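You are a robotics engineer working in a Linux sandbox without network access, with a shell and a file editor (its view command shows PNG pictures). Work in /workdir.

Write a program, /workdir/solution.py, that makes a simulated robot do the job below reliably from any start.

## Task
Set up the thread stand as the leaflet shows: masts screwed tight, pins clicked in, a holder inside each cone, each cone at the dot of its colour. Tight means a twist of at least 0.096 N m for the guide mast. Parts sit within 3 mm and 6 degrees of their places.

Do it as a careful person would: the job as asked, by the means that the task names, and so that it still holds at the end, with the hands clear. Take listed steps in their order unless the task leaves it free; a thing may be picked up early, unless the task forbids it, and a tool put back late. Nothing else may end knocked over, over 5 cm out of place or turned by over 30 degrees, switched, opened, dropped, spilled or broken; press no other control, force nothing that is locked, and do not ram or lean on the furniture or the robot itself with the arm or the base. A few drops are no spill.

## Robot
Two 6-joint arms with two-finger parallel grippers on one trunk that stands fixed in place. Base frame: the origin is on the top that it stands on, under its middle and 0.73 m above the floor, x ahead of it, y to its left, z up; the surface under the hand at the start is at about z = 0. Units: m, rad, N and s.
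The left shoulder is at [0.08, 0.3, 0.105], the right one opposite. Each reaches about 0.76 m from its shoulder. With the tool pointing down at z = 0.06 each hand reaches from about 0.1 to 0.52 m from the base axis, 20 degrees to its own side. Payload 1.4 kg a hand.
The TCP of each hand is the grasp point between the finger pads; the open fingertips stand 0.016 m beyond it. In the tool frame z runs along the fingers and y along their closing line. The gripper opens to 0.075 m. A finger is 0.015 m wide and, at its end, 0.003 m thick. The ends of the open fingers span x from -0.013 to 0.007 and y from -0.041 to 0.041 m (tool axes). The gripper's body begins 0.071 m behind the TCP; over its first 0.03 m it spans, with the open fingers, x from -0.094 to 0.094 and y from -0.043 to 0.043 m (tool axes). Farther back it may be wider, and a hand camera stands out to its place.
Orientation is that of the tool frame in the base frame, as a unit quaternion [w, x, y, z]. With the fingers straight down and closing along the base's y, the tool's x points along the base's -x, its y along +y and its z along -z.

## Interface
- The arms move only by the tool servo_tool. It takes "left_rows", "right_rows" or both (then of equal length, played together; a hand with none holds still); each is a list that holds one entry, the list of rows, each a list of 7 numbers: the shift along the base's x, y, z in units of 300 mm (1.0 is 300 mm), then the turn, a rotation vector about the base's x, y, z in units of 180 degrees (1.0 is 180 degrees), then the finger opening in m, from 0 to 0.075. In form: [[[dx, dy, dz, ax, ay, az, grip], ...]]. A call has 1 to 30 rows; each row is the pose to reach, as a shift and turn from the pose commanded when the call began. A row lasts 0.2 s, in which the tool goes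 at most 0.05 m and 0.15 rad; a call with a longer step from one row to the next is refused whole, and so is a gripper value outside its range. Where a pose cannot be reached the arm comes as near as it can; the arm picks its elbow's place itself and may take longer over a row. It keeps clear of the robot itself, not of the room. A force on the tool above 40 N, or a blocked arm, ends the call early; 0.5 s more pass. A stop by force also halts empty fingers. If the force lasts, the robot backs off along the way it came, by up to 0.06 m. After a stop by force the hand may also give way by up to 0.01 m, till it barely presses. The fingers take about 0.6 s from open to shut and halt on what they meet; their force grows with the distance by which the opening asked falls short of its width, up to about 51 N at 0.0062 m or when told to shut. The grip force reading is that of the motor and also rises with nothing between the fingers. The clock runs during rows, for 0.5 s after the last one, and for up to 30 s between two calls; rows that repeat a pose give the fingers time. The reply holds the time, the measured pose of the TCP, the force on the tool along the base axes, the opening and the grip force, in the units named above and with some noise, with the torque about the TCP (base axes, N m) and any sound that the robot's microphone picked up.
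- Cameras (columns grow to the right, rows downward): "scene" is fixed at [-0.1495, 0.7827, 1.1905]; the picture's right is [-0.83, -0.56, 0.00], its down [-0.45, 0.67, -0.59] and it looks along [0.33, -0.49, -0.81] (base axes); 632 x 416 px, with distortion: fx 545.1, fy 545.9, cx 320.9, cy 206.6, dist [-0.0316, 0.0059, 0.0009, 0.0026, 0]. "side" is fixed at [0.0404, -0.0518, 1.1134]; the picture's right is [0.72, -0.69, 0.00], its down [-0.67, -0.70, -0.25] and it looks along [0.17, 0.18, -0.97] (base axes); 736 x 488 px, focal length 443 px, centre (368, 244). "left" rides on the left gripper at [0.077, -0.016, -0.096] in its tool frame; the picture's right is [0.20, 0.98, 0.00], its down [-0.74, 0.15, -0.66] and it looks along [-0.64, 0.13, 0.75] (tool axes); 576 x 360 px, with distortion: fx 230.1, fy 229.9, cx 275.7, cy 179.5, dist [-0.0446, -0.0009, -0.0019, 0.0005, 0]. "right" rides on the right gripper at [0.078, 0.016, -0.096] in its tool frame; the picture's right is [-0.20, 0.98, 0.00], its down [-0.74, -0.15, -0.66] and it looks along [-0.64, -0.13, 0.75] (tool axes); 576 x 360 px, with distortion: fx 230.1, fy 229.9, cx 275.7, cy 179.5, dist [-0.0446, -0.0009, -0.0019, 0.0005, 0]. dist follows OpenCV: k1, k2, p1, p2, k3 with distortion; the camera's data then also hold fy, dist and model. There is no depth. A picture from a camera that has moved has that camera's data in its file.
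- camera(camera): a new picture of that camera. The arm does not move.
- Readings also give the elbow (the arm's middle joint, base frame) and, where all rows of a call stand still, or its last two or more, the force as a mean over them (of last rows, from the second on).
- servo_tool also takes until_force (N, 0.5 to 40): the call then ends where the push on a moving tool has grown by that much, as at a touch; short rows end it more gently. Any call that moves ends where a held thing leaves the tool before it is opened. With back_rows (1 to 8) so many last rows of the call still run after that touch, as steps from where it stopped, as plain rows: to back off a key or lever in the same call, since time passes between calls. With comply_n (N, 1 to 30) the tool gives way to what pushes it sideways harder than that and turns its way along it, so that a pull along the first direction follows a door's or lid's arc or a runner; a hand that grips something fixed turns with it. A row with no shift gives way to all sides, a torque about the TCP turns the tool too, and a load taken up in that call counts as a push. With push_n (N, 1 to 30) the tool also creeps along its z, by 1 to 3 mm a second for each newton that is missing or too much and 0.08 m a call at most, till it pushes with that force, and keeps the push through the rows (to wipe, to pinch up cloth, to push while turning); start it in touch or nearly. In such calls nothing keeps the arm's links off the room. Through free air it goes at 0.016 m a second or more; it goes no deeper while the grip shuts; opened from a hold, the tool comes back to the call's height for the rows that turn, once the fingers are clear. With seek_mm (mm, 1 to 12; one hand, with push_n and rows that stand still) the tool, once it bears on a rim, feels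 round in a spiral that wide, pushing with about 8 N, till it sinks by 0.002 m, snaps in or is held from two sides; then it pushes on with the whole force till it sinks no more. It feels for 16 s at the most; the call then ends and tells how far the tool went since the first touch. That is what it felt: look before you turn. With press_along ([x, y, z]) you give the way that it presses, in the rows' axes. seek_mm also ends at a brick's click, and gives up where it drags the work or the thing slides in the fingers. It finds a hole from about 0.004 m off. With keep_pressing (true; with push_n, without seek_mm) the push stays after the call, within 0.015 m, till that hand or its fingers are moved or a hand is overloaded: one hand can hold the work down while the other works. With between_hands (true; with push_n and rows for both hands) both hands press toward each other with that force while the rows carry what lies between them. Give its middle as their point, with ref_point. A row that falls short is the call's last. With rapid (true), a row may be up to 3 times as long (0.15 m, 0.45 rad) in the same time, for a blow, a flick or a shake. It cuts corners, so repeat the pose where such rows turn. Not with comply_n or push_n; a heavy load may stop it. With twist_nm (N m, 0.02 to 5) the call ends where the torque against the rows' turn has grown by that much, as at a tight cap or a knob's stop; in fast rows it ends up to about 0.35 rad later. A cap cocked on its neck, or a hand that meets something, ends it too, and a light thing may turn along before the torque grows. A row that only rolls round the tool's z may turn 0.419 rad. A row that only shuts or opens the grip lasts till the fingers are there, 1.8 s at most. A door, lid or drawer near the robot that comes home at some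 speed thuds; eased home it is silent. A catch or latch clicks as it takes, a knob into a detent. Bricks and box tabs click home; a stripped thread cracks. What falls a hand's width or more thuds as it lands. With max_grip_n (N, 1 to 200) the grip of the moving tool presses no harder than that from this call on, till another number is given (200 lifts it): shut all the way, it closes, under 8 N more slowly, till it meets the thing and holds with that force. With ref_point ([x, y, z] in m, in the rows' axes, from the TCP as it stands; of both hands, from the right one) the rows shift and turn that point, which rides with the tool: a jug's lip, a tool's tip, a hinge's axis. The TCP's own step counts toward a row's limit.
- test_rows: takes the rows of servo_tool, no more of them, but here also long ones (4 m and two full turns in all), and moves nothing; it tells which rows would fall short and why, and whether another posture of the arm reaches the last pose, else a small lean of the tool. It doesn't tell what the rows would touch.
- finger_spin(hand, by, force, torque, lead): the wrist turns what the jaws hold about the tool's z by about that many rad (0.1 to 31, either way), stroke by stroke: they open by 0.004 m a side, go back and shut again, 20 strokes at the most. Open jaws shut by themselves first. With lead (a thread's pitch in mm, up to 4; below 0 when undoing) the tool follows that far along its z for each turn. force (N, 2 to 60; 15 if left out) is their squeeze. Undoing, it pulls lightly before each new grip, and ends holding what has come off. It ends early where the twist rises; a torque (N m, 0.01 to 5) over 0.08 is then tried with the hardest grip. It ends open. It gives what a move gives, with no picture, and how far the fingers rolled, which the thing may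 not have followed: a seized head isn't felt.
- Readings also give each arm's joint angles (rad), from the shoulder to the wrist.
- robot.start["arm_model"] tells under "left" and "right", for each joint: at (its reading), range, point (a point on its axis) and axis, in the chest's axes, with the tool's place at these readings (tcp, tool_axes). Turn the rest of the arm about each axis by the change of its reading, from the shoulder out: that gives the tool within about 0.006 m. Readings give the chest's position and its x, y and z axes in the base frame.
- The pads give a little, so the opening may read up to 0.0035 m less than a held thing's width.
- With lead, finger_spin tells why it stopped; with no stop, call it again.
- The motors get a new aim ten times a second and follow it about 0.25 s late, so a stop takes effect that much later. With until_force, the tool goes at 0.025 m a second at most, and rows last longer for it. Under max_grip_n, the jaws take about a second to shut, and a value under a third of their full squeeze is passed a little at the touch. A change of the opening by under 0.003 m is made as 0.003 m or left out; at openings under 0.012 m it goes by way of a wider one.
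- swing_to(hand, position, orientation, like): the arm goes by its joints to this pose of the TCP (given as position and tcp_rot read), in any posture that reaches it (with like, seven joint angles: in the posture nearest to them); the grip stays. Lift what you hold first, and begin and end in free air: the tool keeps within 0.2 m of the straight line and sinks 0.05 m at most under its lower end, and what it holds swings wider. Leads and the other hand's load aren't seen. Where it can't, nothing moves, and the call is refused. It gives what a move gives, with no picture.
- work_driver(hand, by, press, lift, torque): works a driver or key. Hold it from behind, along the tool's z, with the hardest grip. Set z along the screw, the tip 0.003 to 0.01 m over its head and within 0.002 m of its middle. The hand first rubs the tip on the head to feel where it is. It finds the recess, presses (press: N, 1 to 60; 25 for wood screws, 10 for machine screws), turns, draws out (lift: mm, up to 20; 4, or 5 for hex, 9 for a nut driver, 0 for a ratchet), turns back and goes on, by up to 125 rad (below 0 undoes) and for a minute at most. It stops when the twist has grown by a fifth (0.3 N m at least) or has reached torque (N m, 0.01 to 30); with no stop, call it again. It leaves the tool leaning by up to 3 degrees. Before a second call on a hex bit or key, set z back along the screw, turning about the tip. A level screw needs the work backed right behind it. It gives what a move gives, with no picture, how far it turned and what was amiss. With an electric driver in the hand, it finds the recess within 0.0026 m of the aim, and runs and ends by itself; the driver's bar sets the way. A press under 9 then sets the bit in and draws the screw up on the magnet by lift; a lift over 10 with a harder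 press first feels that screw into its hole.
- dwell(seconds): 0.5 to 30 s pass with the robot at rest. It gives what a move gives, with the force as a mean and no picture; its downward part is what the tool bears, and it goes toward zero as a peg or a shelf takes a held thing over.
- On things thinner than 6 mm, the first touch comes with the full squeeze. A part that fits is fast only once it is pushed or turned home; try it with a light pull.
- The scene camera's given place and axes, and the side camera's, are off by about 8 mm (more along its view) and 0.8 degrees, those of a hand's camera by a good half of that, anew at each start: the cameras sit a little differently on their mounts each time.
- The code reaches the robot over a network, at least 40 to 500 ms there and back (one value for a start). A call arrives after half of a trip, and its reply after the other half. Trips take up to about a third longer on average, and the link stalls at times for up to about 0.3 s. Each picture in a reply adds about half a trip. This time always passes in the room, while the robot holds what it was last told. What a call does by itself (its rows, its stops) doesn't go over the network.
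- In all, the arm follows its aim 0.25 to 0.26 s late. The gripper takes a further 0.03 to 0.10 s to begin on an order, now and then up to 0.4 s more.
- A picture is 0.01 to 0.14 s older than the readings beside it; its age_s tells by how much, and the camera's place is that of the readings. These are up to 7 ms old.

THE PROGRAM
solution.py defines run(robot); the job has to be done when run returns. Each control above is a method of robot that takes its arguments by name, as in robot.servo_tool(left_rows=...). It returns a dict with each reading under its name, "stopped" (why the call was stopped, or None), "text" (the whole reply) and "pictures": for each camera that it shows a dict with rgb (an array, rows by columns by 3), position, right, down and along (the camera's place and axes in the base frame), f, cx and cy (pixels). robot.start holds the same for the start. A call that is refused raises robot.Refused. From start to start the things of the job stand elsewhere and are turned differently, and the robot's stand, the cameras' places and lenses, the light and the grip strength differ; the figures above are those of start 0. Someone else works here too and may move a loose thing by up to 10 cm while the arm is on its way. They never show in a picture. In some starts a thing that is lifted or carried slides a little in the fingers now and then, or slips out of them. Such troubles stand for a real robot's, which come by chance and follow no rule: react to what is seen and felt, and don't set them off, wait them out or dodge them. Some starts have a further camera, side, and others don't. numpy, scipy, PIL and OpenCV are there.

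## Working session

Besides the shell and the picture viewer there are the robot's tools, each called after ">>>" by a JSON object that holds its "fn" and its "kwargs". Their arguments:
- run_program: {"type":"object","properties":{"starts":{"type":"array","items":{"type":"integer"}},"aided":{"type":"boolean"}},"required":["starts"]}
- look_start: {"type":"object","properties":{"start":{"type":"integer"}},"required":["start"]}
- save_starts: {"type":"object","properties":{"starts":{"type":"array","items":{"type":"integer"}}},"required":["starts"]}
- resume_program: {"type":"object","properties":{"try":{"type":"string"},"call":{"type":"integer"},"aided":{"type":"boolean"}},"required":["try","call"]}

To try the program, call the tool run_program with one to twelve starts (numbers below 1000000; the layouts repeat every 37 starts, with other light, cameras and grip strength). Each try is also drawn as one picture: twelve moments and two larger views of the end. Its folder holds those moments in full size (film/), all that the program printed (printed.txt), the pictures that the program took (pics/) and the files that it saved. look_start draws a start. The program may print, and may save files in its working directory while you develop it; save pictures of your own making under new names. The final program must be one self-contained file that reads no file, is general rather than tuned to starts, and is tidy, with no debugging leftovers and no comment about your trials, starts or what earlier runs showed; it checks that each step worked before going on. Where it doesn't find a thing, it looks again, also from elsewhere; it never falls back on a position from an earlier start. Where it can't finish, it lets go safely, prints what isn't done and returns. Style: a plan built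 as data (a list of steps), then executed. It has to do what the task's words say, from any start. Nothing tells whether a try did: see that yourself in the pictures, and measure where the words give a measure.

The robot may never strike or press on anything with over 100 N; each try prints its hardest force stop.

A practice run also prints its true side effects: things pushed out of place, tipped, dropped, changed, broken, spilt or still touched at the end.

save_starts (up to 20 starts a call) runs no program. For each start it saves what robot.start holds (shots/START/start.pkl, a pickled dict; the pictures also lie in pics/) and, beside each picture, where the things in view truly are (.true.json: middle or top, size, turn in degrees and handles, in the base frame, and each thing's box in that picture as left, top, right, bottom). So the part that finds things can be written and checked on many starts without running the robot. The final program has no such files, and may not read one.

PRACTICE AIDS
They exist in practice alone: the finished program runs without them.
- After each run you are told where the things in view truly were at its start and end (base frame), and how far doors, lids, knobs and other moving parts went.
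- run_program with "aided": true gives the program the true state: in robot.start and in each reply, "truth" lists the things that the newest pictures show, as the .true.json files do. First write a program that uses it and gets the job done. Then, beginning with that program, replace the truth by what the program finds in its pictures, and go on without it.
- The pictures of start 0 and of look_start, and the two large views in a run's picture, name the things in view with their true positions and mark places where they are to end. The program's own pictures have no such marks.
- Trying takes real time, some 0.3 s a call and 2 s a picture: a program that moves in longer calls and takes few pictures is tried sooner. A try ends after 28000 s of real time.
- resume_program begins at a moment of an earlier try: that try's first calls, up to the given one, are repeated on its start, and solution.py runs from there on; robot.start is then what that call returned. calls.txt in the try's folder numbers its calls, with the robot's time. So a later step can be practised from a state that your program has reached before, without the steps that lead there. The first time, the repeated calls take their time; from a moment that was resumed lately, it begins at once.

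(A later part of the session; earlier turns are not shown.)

```bash
cd /workdir; cat src/e_parts.py
```

```text
# ---------------------------------------------------------------- the parts
# A part's frame lies in its foot, z along its axis. The bar lies along its x.

def beads(start, end, radius, pitch=None):
    """Spheres along a line: x, y, z and radius."""
    start, end = np.asarray(start, float), np.asarray(end, float)
    count = int(np.ceil(length(end - start) / (pitch or 1.3 * radius))) + 1
    return np.c_[np.linspace(start, end, count), np.full(count, radius)]


def rod_beads(rods):
    """Rods are rows of two ends and two radii."""
    return np.concatenate([beads(rod[:3], rod[3:6], (rod[6] + rod[7]) / 2) for rod in np.asarray(rods)])


@dataclass(eq=False)
class Shape:
    """A round part as a stack of frusta: lower z, upper z, lower radius, upper radius.

    drawn: the frusta whose outline shows in a picture, if not the same.
    finish: "dark", "white", "coloured" or "shiny".
    """
    name: str
    finish: str
    mass: float
    frusta: np.ndarray
    drawn: np.ndarray = None

    @property
    def height(self):
        return self.frusta[:, 1].max()

    @property
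    def middle(self):
        return Z * self.height / 2

    def radius(self, z):
        return np.interp(z, self.frusta[:, :2].ravel(), self.frusta[:, 2:].ravel())

    def level_of(self, width):
        """How far from its foot a tapered part has this width."""
        return np.interp(-width / 2, -self.frusta[:, 2:].ravel(), self.frusta[:, :2].ravel())

    def rods(self):
        return np.array([[0, 0, low, 0, 0, high, wide, narrow] for low, high, wide, narrow in self.frusta])

    def hulls(self):
        return [np.r_[circle(12) * wide + Z * low, circle(12) * narrow + Z * high] for low, high, wide, narrow in self.frusta]

    def core(self):
        """Points well inside the part, toward its ends."""
        return np.outer([0.3, 0.55, 0.8] if self.finish == "shiny" else [0.2, 0.7], Z * self.height)

    def outline(self, eyes):
        """For eyes in the part's frame: runs of three points on the outline, each point with
        the piece of line that it stands for and a direction that leads out of the part."""
        toward, away, level = np.arctan2(eyes[:, 1:2], eyes[:, :1]), length(eyes[:, None, :2]), eyes[:, 2:]
        pieces = []
        for low, high, wide, narrow in self.frusta if self.drawn is None else self.drawn:
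            slope = (narrow - wide) / (high - low)
            half = np.arccos(np.clip((wide + slope * (level - low)) / away, -1, 1))
            count = 3 * int(np.ceil((high - low) / 0.022))
            z = (low + (np.arange(count) + 0.5) / count * (high - low))[:, None]
            for side in (-1, 1):
                out = radial(toward + side * half)
                pieces.append((out * (wide + slope * (z - low)) + z * Z, (out * slope + Z) * (high - low) / count, out))
            count = 6 if wide > 8 * MM else 3
            for z, radius, way in ((low, wide, -1), (high, narrow, 1)):
                capped = (level - z) * way > 0
                arc = np.where(capped, np.pi - half, half)
                out = radial(toward + np.pi * capped + arc * (2 * np.arange(count) + 1 - count) / count)
                pieces.append((out * radius + z * Z, np.cross(Z, out) * radius * 2 * arc[..., None] / count, out + way * Z))
        return [np.concatenate(column, 1) for column in zip(*(np.broadcast_arrays(*piece) for piece in pieces))]


class BoxShape(Shape):
    """A flat box that lies along its x."""

    def __init__(self, name, finish, mass, size):
        self.half = np.array(size) * MM / 2
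        super().__init__(name, finish, mass, np.array([[0, 2 * self.half[2], self.half[1], self.half[1]]]))

    def rods(self):
        return np.array([[*(self.half * [-1, 0, 1]), *(self.half * [1, 0, 1]), self.half[1], self.half[1]]])

    def core(self):
        return self.half * lattice([-0.9, -0.45, 0.45, 0.9], [0], [1.5])

    def hulls(self):
        return [box_corners(self.half * [low, -1, 0], self.half * [low + 0.25, 1, 2]) for low in np.arange(-1, 1, 0.25)]

    def outline(self, eyes):
        pieces = []
        for along, count in enumerate((24, 3)):
            steps = (2 * np.arange(count)[:, None] + 1 - count) / count * np.eye(3)[along]
            for side, level in itertools.product((-1, 1), repeat=2):
                faces = np.array([np.eye(3)[1 - along] * side, Z * level])
                facing = (eyes - self.middle) @ faces.T > abs(faces) @ self.half
                shows = (facing[:, 0] != facing[:, 1])[:, None, None]
                piece = np.eye(3)[along] * 2 * self.half / count * (1, 5)[along]
                pieces.append(((steps + faces.sum(0)) * self.half + self.middle, piece * shows, faces.sum(0)))
        return [np.concatenate(column, 1) for column in zip(*(np.broadcast_arrays(*piece) for piece in pieces))]


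class Rings(Shape):
    """Circles in the top of a part, lighter than what is round them or, with way -1, darker."""

    def __init__(self, middles, radius, way):
        super().__init__("rings", "white", 0, np.zeros((1, 4)))
        ring = np.tile(circle(12), (len(middles), 1))
        self.lines = np.repeat(middles, 12, 0) + ring * radius, np.cross(Z, ring) * radius * np.pi / 6, ring * way

    def outline(self, eyes):
        points, pieces, outward = (np.broadcast_to(column, (len(eyes), *column.shape)) for column in self.lines)
        return points, pieces * (eyes[:, None, 2:] > points[..., 2:]), outward


def millimetres(*rows):
    return np.array(rows) * MM


MAST = Shape("mast", "shiny", 0.08, millimetres([0, 16, 8.5, 8.5], [16, 135, 7.5, 7.5], [135, 150, 3, 3]),
             millimetres([0, 135, 7.6, 7.5], [135, 150, 3, 3]))
PIN = Shape("pin", "shiny", 0.025, millimetres([0, 60, 4, 4], [60, 68, 4, 2.2]), millimetres([0, 66, 3.9, 3.9]))
RODS = (MAST, PIN)
HOLDER = Shape("holder", "dark", 0.01, millimetres([0, 28, 13, 9]))
CONE = Shape("cone", "coloured", 0.06, millimetres([0, 73, 24, 17], [73, 85, 10.5, 10]), millimetres([6.5, 74.5, 23, 16.5]))
BAR = BoxShape("guide bar", "dark", 0.06, (330, 16, 8))
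COLLAR = Shape("collar", "shiny", 0, millimetres([0, 16, 8.3, 8.3]))
PLUG = Shape("plug", "dark", 0, millimetres([0, 12, 3.6, 3.7]))
BORE, EYELETS = Rings([Z * HOLDER.height], 4.4 * MM, -1), Rings(np.outer(STATIONS, X) + Z * BAR.height, 4.9 * MM, 1)
# What shows best of a part that the hand holds.
TELLTALES = {MAST: (COLLAR,), PIN: (PLUG,), HOLDER: (HOLDER, BORE), CONE: (CONE,), BAR: (EYELETS,)}
RACK = BoxShape("rack of pins", "coloured", 0.05, (214, 32, 12))
RACK_HOLES = np.outer(np.arange(-2, 3), X * 0.045)
WOOD = 0.42 * np.exp(0.63j)


@dataclass(eq=False)
class Place:
    """Where a part may be let go; for a seat on the plate, in the plate's frame.

    mouth: how far above that the part comes free of the hole, stud or pin.
    """
    pose: np.ndarray
    mouth: float = 0.0
    on_plate: bool = False

    def now(self, locator):
        return locator.plate @ self.pose if self.on_plate else self.pose


def seats(points, level, mouth):
    return [Place(frame([x, y, level]), mouth, True) for x, y, _ in points]


FASTENING_TRAVEL = 4 * MM
PIN_TOP = PIN.height - 12 * MM
SEATS = {MAST: seats(STUDS, FASTENING_TRAVEL, 10 * MM), PIN: seats(HOLES, FASTENING_TRAVEL - 12 * MM, 8 * MM),
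         HOLDER: seats(HOLES, 0, PIN_TOP), CONE: seats(HOLES, 0, PIN_TOP),
         BAR: [Place(moved(turn(2, np.pi / 2), STUDS.mean(0) + 0.135 * Z), 15 * MM, True)]}


@dataclass(eq=False)
class Part:
    """mouth: how far it has to rise to come free. seat: its Place on the plate, and local its pose there.

    propped: it rests on or against other things.
    """
    shape: Shape
    pose: np.ndarray
    colour: complex = None
    mouth: float = 0.0
    seat: Place = None
    local: np.ndarray = None
    fastened: bool = False
    propped: bool = False
    sureness: float = 0.0

    @property
    def foot(self):
        return self.pose[:3, 3]

    @property
    def axis(self):
        return self.pose[:3, 2]

    @property
    def middle(self):
        return carry(self.pose, self.shape.middle)

    @property
    def upright(self):
        return self.axis[2] > 0.8

    @property
    def lying(self):
        return abs(self.axis[2]) < 0.7

    @property
    def signs(self):
        """The shapes by which it shows in a picture."""
        return (PIN, PLUG) if self.shape is PIN and not self.mouth else (self.shape,)

    def rods(self):
        rods = self.shape.rods()
        return np.c_[carry(self.pose, rods[:, :3]), carry(self.pose, rods[:, 3:6]), rods[:, 6:]]


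# ---------------------------------------------------------------- parts in pictures

@functools.lru_cache(32)
def likeness(view, finish, colour):
    """The image in which a finish shows best. For a dark, grey or coloured one it tells
    how much each pixel is like it: 1 at the most, about 0 if unlike."""
    if finish in ("shiny", "white"):
        return np.log(view.rgb) if finish == "shiny" else view.light
    tint = cv2.GaussianBlur(np.log(view.rgb), (0, 0), 0.7)
    tint = chroma(tint.reshape(-1, 3)).reshape(tint.shape[:2])
    if finish == "dark":
        away = np.hypot(abs(tint + 0.02j) / 0.22, np.maximum(view.light + 1.3, 0) / 0.8)
    elif finish == "grey":
        away = np.hypot(abs(tint) / 0.4, np.minimum(view.light + 0.6, 0) / 0.6)
    else:
        away = np.hypot(np.maximum(1 - (tint / colour).real, 0), 1.5 * (tint / colour).imag) * max(1, 0.7 / abs(colour) - 0.3)
    return (1 - np.log2(1 + np.minimum(away, 1.7))).astype(np.float32)


def evidence(view, shape, colour, poses, blur, sharp):
    """For each pose: the pixels of its outline that the picture bears out, that are in sight, and all.

    The picture is probed blur pixels inside and outside the outline. sharp: a strong edge
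    counts more than a faint one, which tells its place better than whether it is there.
    """
    eyes = carry(inverse(poses), view.eye)
    points, pieces, outward = shape.outline(eyes)
    sights = points - eyes[:, None]
    distance = length(sights)
    across = np.cross(pieces, sights) * (view.focal[0] / distance ** 2)[..., None]
    weight = length(across)
    step = unit(across) * (np.sign(dot(across, outward)) * blur * distance / view.focal[0])[..., None]
    inner, outer = view.project(carry(poses, points - step)), view.project(carry(poses, points + step))
    seen = np.minimum(*(sample(view.depth, pixels, cv2.INTER_NEAREST) for pixels in (inner, outer))) > distance
    image = np.atleast_3d(likeness(view, shape.finish, colour))
    inside, outside = (sample(image, pixels).reshape(len(poses), -1, 3, image.shape[2]) for pixels in (inner, outer))
    steps = inside - outside
    if shape.finish == "shiny":
        contrast = (length(steps - 0.6 * steps.mean(-1, keepdims=True)).min(2) / 0.06) ** 2
        fit = (np.log1p(contrast) / 3 if sharp else contrast / (contrast + 1)) * (abs(chroma(inside.mean(2))) < 0.55)
    else:
        fit = np.tanh(steps / (0.7 if sharp else 0.4)).mean((2, 3))
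    runs = weight.reshape(len(poses), -1, 3).sum(2)
    in_sight = runs * seen.reshape(len(poses), -1, 3).all(2)
    return np.array([(fit * in_sight).sum(1), in_sight.sum(1), runs.sum(1)])


def support(views, signs, colour, poses, blur=1.2, sharp=False):
    """The evidence of several views for all the signs of a part together."""
    total = np.zeros((3, len(poses)))
    middles = carry(poses, signs[0].middle)
    for view, shape in itertools.product(views, signs):
        ahead = unit(middles - view.eye) @ view.pose[:3, 2]
        near = np.flatnonzero((ahead > 0.45) & (length(middles - view.eye) < 0.5))
        for first in range(0, len(near), 2000):
            batch = near[first:first + 2000]
            total[:, batch] += evidence(view, shape, colour, poses[batch], blur, sharp)
    return total


def share(total, doubt=30):
    """The share of the outline in sight that is borne out; little to go by counts against it."""
    return total[0] / (total[1] + doubt)


def best_pose(views, signs, colour, moves, spreads, chance, firmness=2):
    """Fit a part to pictures. moves(steps) gives poses for steps that are about spreads in size.

    Gives the pose and its merit. firmness: what it costs to go beyond the spreads.
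    """
    middle, cover = np.zeros(len(spreads)), np.eye(len(spreads))
    widest = 1.5 if signs[0].finish == "shiny" else 3
    for blur in (3, 2.2, 1.5, 1.2, 1.1, 1.0):
        steps = np.r_[[middle], chance.multivariate_normal(middle, cover, 60 * len(spreads))]
        good, in_sight, _ = support(views, signs, colour, moves(steps * spreads), min(blur, widest), blur < 1.5)
        merit = good - 0.25 * in_sight - firmness * np.log1p(steps ** 2).sum(1)
        best = steps[np.argsort(-merit)[:6 * len(spreads)]]
        middle, cover = best.mean(0), 1.5 * np.cov(best.T) + 0.1 * cover
    return moves(middle[None] * spreads)[0], merit.max()


class Finder:
    """Finds the parts that rest on the table in pictures whose poses are known."""

    def __init__(self, world, chance):
        self.world, self.locator, self.chance = world, world.locator, chance

    def ground(self, points):
        """The level of what lies under points, the loose bar and the rack included."""
        levels = self.locator.floor(points)
        for part in self.world.parts:
            if part.shape in (BAR, RACK) and not part.seat:
                levels = np.where(within(part.pose, part.shape.half[:2], points), part.foot[2] + part.shape.height, levels)
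        return levels

    def rested(self, shape, middles, attitudes):
        """Poses with these attitudes, their middles over middles, let down on what is under them."""
        poses = moved(attitudes, middles - carry(attitudes, shape.middle))
        corners = carry(poses, np.concatenate(shape.hulls()))
        return moved(poses, Z * (self.locator.floor(corners) - corners[..., 2]).max(-1)[..., None])

    def laid(self, shape, middles, heading):
        """Poses of a part on its side, its middle over middles, that bridge the steps under it."""
        levels = np.linspace(0, shape.height, 10)
        along, radii = levels - shape.height / 2, shape.radius(levels)
        track = middles[:, None] + np.outer(along, radial(heading))
        sides = np.outer(0.6 * radii, radial(heading + np.pi / 2))
        heights = np.maximum(self.ground(track + sides), self.ground(track - sides)) + radii
        slopes = (heights[:, None, 5:] - heights[:, :5, None]) / (along[5:] - along[:5, None])
        bridges = (heights[:, :5, None] - slopes * along[:5, None]).reshape(-1, 25)
        slope = np.take_along_axis(slopes.reshape(-1, 25), bridges.argmax(1)[:, None], 1)[:, 0]
        attitudes = turn(2, heading) @ turn(1, np.pi / 2 - np.arctan(slope))
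        return moved(attitudes, np.c_[middles[:, :2], bridges.max(1)] - carry(attitudes, shape.middle))

    def fit(self, views, part, reach):
        """Bring the pose of a resting part into line with the pictures; gives the evidence."""
        shape, start, middle = part.shape, part.pose, part.middle
        astride = np.ptp(self.ground(carry(start, np.concatenate(shape.hulls()) * [1.15, 1.15, 1]))) > 0
        swing, standing = 3 * reach / shape.height, False
        if part.propped or part.lying and astride:
            spreads = [reach, reach, reach, swing, swing, swing]
        elif shape in (BAR, RACK):
            spreads = [reach, reach, reach * (shape is BAR), 0, 0, 4 * reach]
        elif part.seat:
            spreads = [0, 0, reach * (shape not in RODS), 0.04, 0.04, 0]
        elif part.mouth or part.lying:
            spreads = [reach, reach, 0, 0, 0, swing * part.lying]
        else:
            spreads, standing = [reach, reach, 0, *[0.25 * astride * (shape not in RODS)] * 2, 0], True
        spreads, pivot = np.array(spreads), frame(0 * Z if part.seat else shape.middle)

        def moves(steps):
            steps = steps @ np.eye(6)[spreads > 0]
            if standing:
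                return self.rested(shape, middle + steps[:, :3], nudge(frame(0 * Z, start[:3, :3]), steps * [0, 0, 0, 1, 1, 1]))
            return nudge(start @ pivot, steps) @ inverse(pivot)

        part.pose, _ = best_pose(views, part.signs, part.colour, moves, spreads[spreads > 0], self.chance)
        if part.seat:
            part.local = inverse(self.locator.plate) @ part.pose
        return support(views, part.signs, part.colour, part.pose[None])[:, 0]

    def search(self, views, shape, colour, cells, taken, fallen):
        """The parts of one kind that the pictures show over cells, the surest first.

        taken: the parts that are known already. fallen: it may have come to rest in any way.
        """
        @functools.cache
        def widened(view, finish):
            return cv2.dilate(likeness(view, finish, colour), np.ones((4, 4), np.uint8))

        def filled(points, finish="grey" if shape in RODS else shape.finish):
            like, count = 0, 0.1
            for view in views:
                seen = view.sees(points) & (length(points - view.eye) < 0.5)
                like, count = like + seen * np.maximum(sample(widened(view, finish), view.project(points)), 0), count + seen
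            return (like + 0.038) / count

        def likely(batches):
            poses = np.concatenate([poses[filled(carry(poses, shape.core())).min(1) > 0.3] for poses in batches])
            if shape is PIN:
                poses = poses[filled(carry(poses, PLUG.middle), "dark") > 0.4]
            return poses[self.chance.permutation(len(poses))[:40000 if shape in RODS else 5000]]

        families = [self.rested(shape, cells, np.eye(4))] if shape in RODS else []
        levels = self.locator.floor(cells)[:, None] + np.r_[shape.height / 2, shape.radius(shape.height / 2) + [0, 0.009 * fallen]]
        cells = cells[filled(cells[:, None] * [1, 1, 0] + levels[..., None] * Z).max(1) > 0.42]
        if shape in (BAR, RACK):
            flat = cells * [1, 1, 0] + Z * self.locator.floor(cells)[:, None]
            poses = likely(moved(turn(2, heading), flat) for heading in np.arange(0, np.pi, 0.035))
            families.append(self.rested(shape, poses[:, :3, 3], frame(0 * Z, poses[:, :3, :3])))
        elif shape not in RODS:
            families += [likely([self.rested(shape, cells, turn(0, flip))]) for flip in (0, np.pi)[:1 + (fallen and shape is HOLDER)]]
        if shape in (CONE, HOLDER) or shape in RODS and fallen:
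            headings = np.linspace(0, 2 * np.pi, 96 if shape in RODS else 16, endpoint=False).reshape(2, -1)
            families += [likely(self.laid(shape, cells, heading) for heading in half) for half in headings]
        return self.pick_out(views, Part(shape, None, colour), families, taken)

    def pick_out(self, views, kind, families, taken):
        """Fit the best poses of each family, and keep those that are borne out and leave each other room."""
        shape, fitted = kind.shape, []
        for poses in families:
            scores = share(support(views, kind.signs, kind.colour, poses, 1.5 if shape in RODS else 3))
            middles = carry(poses, shape.middle)
            for _ in range(8):
                if not len(scores) or scores.max() < 0.35:
                    break
                part = Part(shape, poses[scores.argmax()], kind.colour)
                scores[length(middles - part.middle) < max(0.02, shape.height / 3)] = 0
                if not any(clash(part, other) for other in taken):
                    part.sureness = share(self.fit(views, part, 3 * MM)) + 0.04 * part.upright
                    fitted.append(part)
        found = []
        for part in sorted(fitted, key=lambda part: -part.sureness):
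            if part.sureness > 0.35 and not any(clash(part, other) for other in found):
                found.append(part)
        return found


def clash(part, other):
    """Whether two parts would take the same room."""
    mine, theirs = rod_beads(part.rods()), rod_beads(other.rods())
    return (length(mine[:, None, :3] - theirs[:, :3]) < 0.75 * (mine[:, 3:] + theirs[:, 3])).any()
```

```bash
cd /workdir; cat src/f_plan.py src/g_arm.py
```

```text
# ---------------------------------------------------------------- keeping clear

def finger_spheres():
    rows = []
    for z in np.array([14.5, 8, 0, -9, -19, -30, -42, -55]) * MM:
        front, back, thick = (np.interp(-z, -FINGER[:, 0], column) for column in FINGER.T[1:])
        radius = thick / 2
        rows.append(beads([front - radius, radius, z], [back + 0.6 * radius, radius, z], radius, 1.6 * radius + 3 * MM))
    return np.concatenate(rows)


def part_spheres(shape):
    if shape is BAR:
        return rod_beads(shape.rods())
    spheres = []
    for low, high, wide, narrow in shape.frusta:
        if wide < 9 * MM:
            spheres.append(beads(Z * (low + wide), Z * (high - wide), wide, 9 * MM))
            continue
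        for z in np.linspace(low + 4 * MM, high - 4 * MM, int((high - low) / 0.022) + 2):
            spheres.append(np.c_[circle(8) * (shape.radius(z) - 3 * MM) + Z * z, np.full(8, 4 * MM)])
    return np.concatenate(spheres)


FINGER_SPHERES = finger_spheres()
PALM_SPHERES = np.concatenate([beads([-0.081, y, -0.075], [-0.008, y, -0.075], 0.016, 0.025) for y in span(0.031, 0.031)]
                              + [beads([-0.044, 0, -0.11], [-0.044, 0, -0.17], 0.033)])
# The links as rods: the frame that carries them, their ends and their radius.
LINK_RODS = ((1, 0.1 * Z, UPPER_ARM * Z, 0.046), (2, FOREARM * Z, FOREARM, 0.04), (3, 0 * Z, -WRIST * Z, 0.045),
             (4, 0 * X, 0.055 * X, 0.036))


def hand_spheres(hand, opening):
    finger = FINGER_SPHERES + [0, opening / 2, 0, 0]
    lens = np.array([0.086, -0.018 * HANDS[hand], -0.11])
    return np.concatenate([finger, finger * [1, -1, 1, 1], PALM_SPHERES, [[*lens, 0.022]],
                           beads([-0.01, 0, -0.125], lens + [-0.02, 0, -0.008], 0.014, 0.02)])


def arm_rods(frames):
    """An arm with its hand as rods, with room to spare."""
    hand = ((6, [-0.044, 0, -0.19], [-0.044, 0, -0.06], 0.07), (6, [-0.02, 0, -0.06], [-0.01, 0, 0.016], 0.055),
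            (6, [0, 0, -0.115], [0.1, 0, -0.115], 0.035))
    rods = []
    for link, start, end, radius in LINK_RODS + hand:
        start, end = carry(frames[link], start), carry(frames[link], end)
        cap = unit(end - start) * radius * (link < 6)
        rods.append([*(start - cap), *(end + cap), radius, radius])
    return rods


def box(pose, low, high):
    """A box as its middle's pose and its half size."""
    low, high = np.asarray(low, float), np.asarray(high, float)
    return pose @ frame((low + high) / 2), (high - low) / 2


class Obstacles:
    """Rods (two ends, two radii) and boxes."""

    def __init__(self, rods, boxes):
        rods = np.array(rods, np.float32)
        self.start, self.size = rods[:, :3], length(rods[:, 3:6] - rods[:, :3])
        self.way, self.wide, self.taper = unit(rods[:, 3:6] - rods[:, :3]), rods[:, 6], rods[:, 7] - rods[:, 6]
        into = inverse(np.array([pose for pose, _ in boxes])).astype(np.float32)
        self.box_axes = np.transpose(into[:, :3, :3], (1, 0, 2)).reshape(-1, 3)
        self.box_shift = into[:, :3, 3].T.reshape(-1, 1)
        self.box_half = np.array([half for _, half in boxes], np.float32).T.reshape(-1, 1)

    def distance(self, points):
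        flat = points.reshape(-1, 3).astype(np.float32).T
        along = self.way @ flat - dot(self.start, self.way)[:, None]
        square = (flat * flat).sum(0) - 2 * self.start @ flat + dot(self.start, self.start)[:, None]
        near = np.clip(along, 0, self.size[:, None])
        aside = np.sqrt(np.maximum(square - along * along, 0)) - self.wide[:, None] - near * (self.taper / self.size)[:, None]
        rods = (np.maximum(aside, 0) ** 2 + (along - near) ** 2).min(0)
        outside = np.maximum(abs(self.box_axes @ flat + self.box_shift) - self.box_half, 0) ** 2
        boxes = outside.reshape(3, -1, flat.shape[1]).sum(0).min(0)
        return np.sqrt(np.minimum(rods, boxes)).reshape(points.shape[:-1])


def trunk(hand):
    """The fixed parts of the robot, and the room that it keeps round the foot of this arm."""
    root = arm_root(hand) * [1, 1, 0]
    rods = [[0, 0, 0, 0, 0, 0.048, 0.052, 0.052], [0, 0, 0, 0, 0, 0.1, 0.033, 0.033], [0, 0, 0.1, -0.162, 0, 0.555, 0.02, 0.02],
            [*root, *(root + 0.115 * Z), 0.061, 0.061]]
    return Obstacles(rods, [box(frame(root), [-0.042, -0.103, 0], [0.042, 0.103, 0.056])])


class Room:
    """The room that one arm has, with its fingers so far open and perhaps a part in them.

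    The hand is to stay above the level lid.
    """

    def __init__(self, arm, obstacles, opening, shape=None, in_hand=None, lid=-1.0):
        self.arm, self.obstacles, self.trunk, self.lid = arm, obstacles, trunk(arm.hand), lid
        spheres = hand_spheres(arm.hand, opening)
        spheres[2 * len(FINGER_SPHERES):, 3] += 3 * MM
        if shape is not None:
            held = part_spheres(shape)
            spheres = np.r_[spheres, np.c_[carry(in_hand, held[:, :3]), held[:, 3]]]
        arm_bodies = [(link, beads(start, end, radius)) for link, start, end, radius in LINK_RODS]
        self.bodies = arm_bodies + [(6, spheres)]
        self.outer_bodies = arm_bodies[2:] + [(6, hand_spheres(arm.hand, OPEN))]

    @staticmethod
    def spheres(bodies, frames):
        return (np.concatenate([carry(frames[:, link], spheres[:, :3]) for link, spheres in bodies], 1),
                np.concatenate([spheres[:, 3] for _, spheres in bodies]))

    def own_gaps(self, postures):
        """The gaps to the robot itself, which goes by what its motors count."""
        frames = links(self.arm.hand, self.arm.counted(postures))
        points, radii = self.spheres(self.outer_bodies, frames)
        upper = carry(inverse(frames[:, 1]), points)
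        upper[..., 2] -= np.clip(upper[..., 2], 0, UPPER_ARM)
        return (np.minimum(self.trunk.distance(points), length(upper) - 0.035) - radii).min(1)

    def gaps(self, postures):
        """For each posture: the least gap between the arm and anything else, and its height over the lid."""
        gaps = [np.zeros((0, 2))]
        for first in range(0, len(postures), 48):
            batch = postures[first:first + 48]
            points, radii = self.spheres(self.bodies, self.arm.locator.stand @ links(self.arm.hand, batch))
            over = (points[..., 2] - radii)[:, len(self.bodies[0][1]):].min(1) - self.lid
            gaps.append(np.c_[np.minimum((self.obstacles.distance(points) - radii).min(1), self.own_gaps(batch) - 2 * MM), over])
        return np.concatenate(gaps)

    def clearance(self, postures):
        return self.gaps(postures).min(1)

    def route(self, start, goal, margin=0.015):
        """Postures from start to goal that keep the margin; near both ends less will do."""
        ends = np.array([start, goal])
        least = self.gaps(ends) - [2 * MM, 0.02]

        def clear(postures):
            near = least + [0.08, 0.14] * abs(postures[:, None] - ends).max(2)[..., None]
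            return (self.gaps(postures) >= np.minimum([margin, 0], near.min(1))).all(1)

        def leg(a, b):
            return np.linspace(a, b, int(length((b - a) * JOINT_SWEEP) / 0.012) + 2)

        if clear(leg(start, goal)).all():
            return ends
        chance = np.random.default_rng(0)
        for scatter in (0.15, 0.3, 0.5):
            share = np.clip(chance.uniform(-0.4, 1.4, (260, 1)), 0, 1)
            nodes = start + share * (goal - start) + chance.normal(size=(260, 6)) * scatter * [0.7, 1, 1, 1.3, 1, 1.3]
            nodes -= chance.uniform(0, 2 * scatter, (260, 1)) * [0, 1, 0, 0, 0, 0]
            nodes = nodes[self.arm.room(nodes) > 0.03]
            nodes = np.r_[ends, nodes[clear(nodes)][:70]]
            costs = length((nodes[:, None] - nodes) * JOINT_SWEEP) + 0.03
            checked = set()
            for _ in range(400):
                total, before = dijkstra(costs, indices=0, return_predecessors=True)
                if np.isinf(total[1]):
                    break
                chain = [1]
                while chain[0]:
                    chain.insert(0, before[chain[0]])
                for a, b in zip(chain, chain[1:]):
                    if (a, b) not in checked and not clear(leg(nodes[a], nodes[b])).all():
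                        costs[a, b] = costs[b, a] = 0
                        break
                    checked.add((a, b))
                else:
                    return nodes[chain]
        raise Trouble(f"the {self.arm.hand} arm finds no free way")


JOINT_SWEEP = np.array([0.45, 0.45, 0.4, 0.27, 0.22, 0.12])


def eased(corners, pace=0.045):
    """Rows along a route that start and end gently, and slow down at its corners."""
    rows = []
    for a, b in zip(corners, corners[1:]):
        count = int(max(length((b - a) * JOINT_SWEEP) / pace, abs(b - a).max() / 0.12) * 1.25) + 2
        part = np.arange(1, count + 1) / count
        rows.append(a + (b - a) * (part + part * part * (3 - 2 * part))[:, None] / 2)
    return np.concatenate(rows)


STUD_HEIGHT = 0.014
# Levels are known better than places, so the hands may come this much nearer to what is under them.
GRAZE = 2.5 * MM
# Where the hands don't go, reckoned from the mat: the leaflet behind it, and the walls.
SURROUNDINGS = [(frame([0.19, 0, 0]) @ turn(1, 0.2), [0, -0.24, -0.1], [0.3, 0.24, 0.3]),
                (np.eye(4), [0.38, -2, 0], [1, 2, 2]), (np.eye(4), [-2, -1, 0], [2, -0.65, 2])]


class World:
    """What stands on the table, as far as it is known. Until the mat is found, the hands keep within bounds."""

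    def __init__(self, locator, arms):
        self.locator, self.arms = locator, arms
        self.parts, self.fittings = [], []
        self.mat_known = False
        right = min(-0.46, arms["right"].tool[1, 3] - 0.13)
        self.bounds = [box(np.eye(4), [0.47, -2, 0], [1, 2, 2]), box(np.eye(4), [-2, -1, 0], [2, right, 2])]

    def rods(self, hand, without=(), parked=False):
        locator = self.locator
        rods = [[*stud, *(stud + Z * STUD_HEIGHT), 4 * MM, 4 * MM] for stud in carry(locator.plate, STUDS)]
        rods += [[*(arm_root(side) * [1, 1, 0]), *arm_root(side), 0.04, 0.04] for side in HANDS]
        rods += [[0, 0, 0, 0, 0, 0.05, 0.048, 0.048], [0, 0, 0.1, -0.162, 0, 0.555, 0.02, 0.02]]
        for other in self.arms.values():
            if other.hand != hand:
                rods += arm_rods(locator.stand @ links(other.hand, other.rest if parked else other.joints))
        return np.array(rods + self.fittings + [rod for part in self.parts if part not in without for rod in part.rods()])

    def obstacles(self, hand, without=(), parked=False):
        mat, plate = self.locator.mat, self.locator.plate
        boxes = [box(np.eye(4), [-2, -2, -1], [2, 2, -GRAZE])]
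        boxes += [box(frame(arm_root(side) * [1, 1, 0]), [-0.041, -0.102, -0.1], [0.041, 0.102, 0.02]) for side in HANDS]
        if self.mat_known:
            boxes += [box(pose, np.r_[-half, -0.1], np.r_[half, -GRAZE]) for pose, half in ((mat, MAT_HALF), (plate, PLATE_HALF))]
            boxes += [box(mat @ pose, low, high) for pose, low, high in SURROUNDINGS]
        else:
            boxes += self.bounds
        return Obstacles(self.rods(hand, without, parked), boxes)


# ---------------------------------------------------------------- moving an arm

FRICTION_LAG = np.array([5, 12, 14, 12, 10, 11]) * 1e-3
STIFFNESS = np.array([80, 80, 80, 10, 10, 5])
ROW_SHIFT, ROW_TURN = 0.045, 0.14


def blend(start, end, parts):
    """Poses at these parts of the straight way from start to end."""
    return nudge(start, twist(start, end) * np.asarray(parts)[:, None])


class Arm:
    """One arm, moved in terms of where its hand truly is."""

    def __init__(self, robot, hand, eyes):
        self.robot, self.hand, self.eyes, self.locator = robot, hand, eyes, eyes.locator
        self.stance = Stance(posture(hand, read_pose(robot.start, hand)), np.zeros(6))
        self.aim, self.aim_known = self.stance.q, False
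        self.lags, self.lags_seen = np.tile(FRICTION_LAG, (2, 1)), np.zeros((2, 6))
        self.grip, self.bias, self.load_at = OPEN, np.zeros(6), 0 * Z
        self.rest, self.held, self.in_hand = self.stance.q, None, None
        self.way_out, self.clear_level, self.width, self.heard_click = None, None, OPEN, False
        self.read(robot.start)

    @property
    def joints(self):
        return self.locator.true_joints(self.hand, self.stance)

    @property
    def tool(self):
        return self.tool_at(self.joints)

    def tool_at(self, joints):
        return self.locator.stand @ forward(self.hand, joints)

    def solve(self, tools):
        return posture(self.hand, inverse(self.locator.stand) @ tools)

    def counted(self, joints):
        """What the motors count in these postures."""
        return joints - self.locator.joint_error(self.hand, Stance(joints, np.zeros(6), self.stance.load))

    def room(self, joints):
        """How far postures are from the limits, both truly and as the motors count."""
        return np.minimum(joint_room(joints), joint_room(self.counted(joints)))

    def lag(self, heading):
        """By how much each joint trails its aim when it goes that way."""
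        return heading * np.where(heading > 0, *self.lags)

    def learn_lag(self, travelled):
        """Note how far the joints that have just moved freely were left behind."""
        behind = (self.aim - self.bias - self.stance.q) * np.sign(travelled)
        telling = (np.outer([1, -1], travelled) > 0.012) & (abs(behind - FRICTION_LAG) < 0.018)
        self.lags_seen += telling
        self.lags += telling * (behind - self.lags) / np.minimum(self.lags_seen + 2, 10)

    def take(self, part, in_hand):
        """Note what the hand holds, and its pose in the tool's frame."""
        self.held, self.in_hand, self.width = part, in_hand, self.stance.opening
        self.stance.load, self.load_at = (part.shape.mass, carry(in_hand, part.shape.middle)) if part else (0.0, 0 * Z)

    def has_hold(self):
        return self.stance.opening > self.held.shape.frusta[:, 2].min() * 0.8

    def check_hold(self):
        """Bring the pose of what is held up to date. A tapered part that slides lets the fingers close further."""
        part = self.held
        if not part:
            return
        if self.has_hold() and part.shape in (HOLDER, CONE):
            slide = part.shape.level_of(self.stance.opening) - part.shape.level_of(self.width)
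            if slide > 2 * MM:
                self.take(part, self.in_hand @ frame(-slide * Z))
        part.pose = self.tool @ self.in_hand
        if not self.has_hold():
            raise Trouble(f"the {part.shape.name} has slipped out of the fingers")

    def read(self, reply):
        self.reply = reply
        self.heard_click |= any("heard" in line and ("snap" in line or "click" in line) for line in reply["text"].splitlines())
        self.stance.opening = reply[self.hand + "_grip_width"]
        self.note(read_pose(reply, self.hand))
        return reply

    def note(self, pose):
        """Take in the tool's pose as the motors count it."""
        q = posture(self.hand, pose)
        pull = (self.aim - self.bias if self.aim_known else 2 * q - self.stance.q) - q
        self.stance.q, self.stance.heading = q, np.where(abs(pull) > 0.003, np.sign(pull), self.stance.heading)
        if not self.aim_known:
            self.aim = q + self.bias + self.lag(self.stance.heading)

    def send(self, aims, grip=None, **options):
        """Command these joint angles as rows, as many calls as it takes."""
        self.grip = self.grip if grip is None else float(np.clip(grip, 0, OPEN))
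        poses, stride = [forward(self.hand, self.aim)], 3 if options.get("rapid") else 1
        for pose in forward(self.hand, aims):
            step = twist(poses[-1], pose)
            count = int(max(length(step[:3]) / ROW_SHIFT, length(step[3:]) / ROW_TURN) / stride) + 1
            poses.extend(blend(poses[-1], pose, np.arange(1, count + 1) / count))
        for first in range(0, len(poses) - 1, 30):
            part = np.array(poses[first + 1:first + 31])
            rows = np.c_[twist(poses[first], part) / ([0.3] * 3 + [np.pi] * 3), np.full(len(part), self.grip)]
            try:
                reply = self.robot.servo_tool(**{self.hand + "_rows": [rows.tolist()]}, **options)
            except self.robot.Refused as refusal:
                raise Trouble(f"the {self.hand} arm refused a move: {refusal}") from None
            self.aim = posture(self.hand, part[-1])
            short = bool(reply["stopped"]) or "out of reach" in reply["text"]
            if short or {"push_n", "comply_n"} & set(options):
                self.aim_known = False
            self.read(reply)
            if short:
                break
        return self.reply

    def hold(self, rows, grip=None, **options):
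        return self.send(np.tile(self.aim, (rows, 1)), grip, **options)

    def anchor(self):
        """Command the present pose outright, so that it is known what later rows start from."""
        if self.aim_known:
            return
        pose = forward(self.hand, self.aim)
        *xyz, w = Rotation.from_matrix(pose[:3, :3]).as_quat().tolist()
        try:
            reply = self.robot.swing_to(hand=self.hand, position=pose[:3, 3].tolist(), orientation=[w, *xyz],
                                        like=list(self.reply[self.hand + "_joint angles"]))
        except self.robot.Refused:
            return
        self.aim_known = not reply["stopped"]
        self.read(reply)

    def strain(self, joints, force, point):
        """How far the soft joints have to be led for a point of the hand to exert a force."""
        frames = self.locator.stand @ links(self.hand, joints)
        levers = joint_twists(frames, carry(frames[..., 6, :, :], point))[..., :3, :]
        return (np.asarray(force, float)[..., None] * levers).sum(-2) / STIFFNESS

    def follow(self, path, rest=0, free=False, force=0 * Z, point=0 * Z, **options):
        """Go through true postures, a row each, while point pushes with force.

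        Each joint is led by the lag that friction gives it and by what the load bends it.
        rest: rows of standing still at the end. free: nothing is touched on the way.
        """
        if not joint_room(np.asarray(path)).min() > -0.6:
            raise Trouble(f"the {self.hand} hand cannot reach that far")
        here, heading = self.joints, self.stance.heading
        lead, aims = np.clip(self.aim - self.bias - self.stance.q, -1.8 * FRICTION_LAG, 1.8 * FRICTION_LAG), []
        for joints in path:
            going = abs(joints - here) > 0.0015
            way = np.where(going, np.sign(joints - here), heading)
            lead = np.where(going, self.lag(way), lead)
            here, heading = np.where(going, joints, here), way
            stance = Stance(joints - self.locator.joint_error(self.hand, self.stance), heading, self.stance.load)
            aims.append(joints - self.locator.joint_error(self.hand, stance) + lead)
        bias = self.strain(path, Z * 9.81 * self.stance.load, self.load_at) + self.strain(path, force, point)
        aims = np.clip(aims + bias, LOWEST, HIGHEST)
        start, self.bias = self.stance.q, bias[-1]
        reply = self.send(np.r_[aims, np.tile(aims[-1], (rest, 1))], **options)
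        if free and self.aim_known:
            self.learn_lag(self.stance.q - start)
        return reply

    def glide(self, goal, pace=0.012, **options):
        """Take the hand straight to a pose, by pace metres a row."""
        step = twist(self.tool, goal)
        count = int(max(length(step[:3]) / pace, length(step[3:]) / 0.08)) + 1
        path = self.solve(blend(self.tool, goal, np.arange(1, count + 1) / count))
        if joint_room(path).min() < -0.1:
            raise Trouble(f"the {self.hand} hand cannot reach that far")
        return self.follow(path, **options)

    def miss(self, goal, point):
        """By how much a point of the hand is off its goal; a tilt counts as 3 cm a radian."""
        shift = (carry(self.tool, point) - carry(goal, point)) * [1, 1, 0.6]
        return np.hypot(length(shift), 0.03 * length(twist(self.tool, goal)[3:]))

    def settle(self, goal, tolerance, point=np.zeros(3), tries=6):
        """Nudge the joints until a point of the hand is within tolerance of its place at goal."""
        for _ in range(tries):
            if self.miss(goal, point) < tolerance:
                break
            frames = self.locator.stand @ links(self.hand, self.joints)
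            levers = joint_twists(frames, carry(frames[6], point)) * np.c_[[1, 1, 0.6, 0.03, 0.03, 0.03]]
            wanted = levers @ (self.solve(goal) - self.joints)
            options = []
            for chosen in itertools.product((0, 1), repeat=6):
                step = np.linalg.lstsq(np.r_[levers * chosen, 0.01 * np.eye(6)], np.r_[wanted, np.zeros(6)], rcond=None)[0]
                jerk = length(levers.T) * chosen * np.where(step * self.stance.heading > 0, 0.002, 0.003)
                if any(chosen):
                    options.append((length(levers @ step - wanted) ** 2 + jerk @ jerk, step.tolist()))
            step = np.array(min(options)[1])
            behind = (self.aim - self.bias - self.stance.q) * np.sign(step)
            lead = np.where(behind > 0.6 * abs(self.lag(np.sign(step))), behind * np.sign(step), self.lag(np.sign(step)))
            self.send([np.where(abs(step) > 1e-4, self.stance.q + self.bias + step + lead, self.aim)] * 2)
        return self.miss(goal, point)
```

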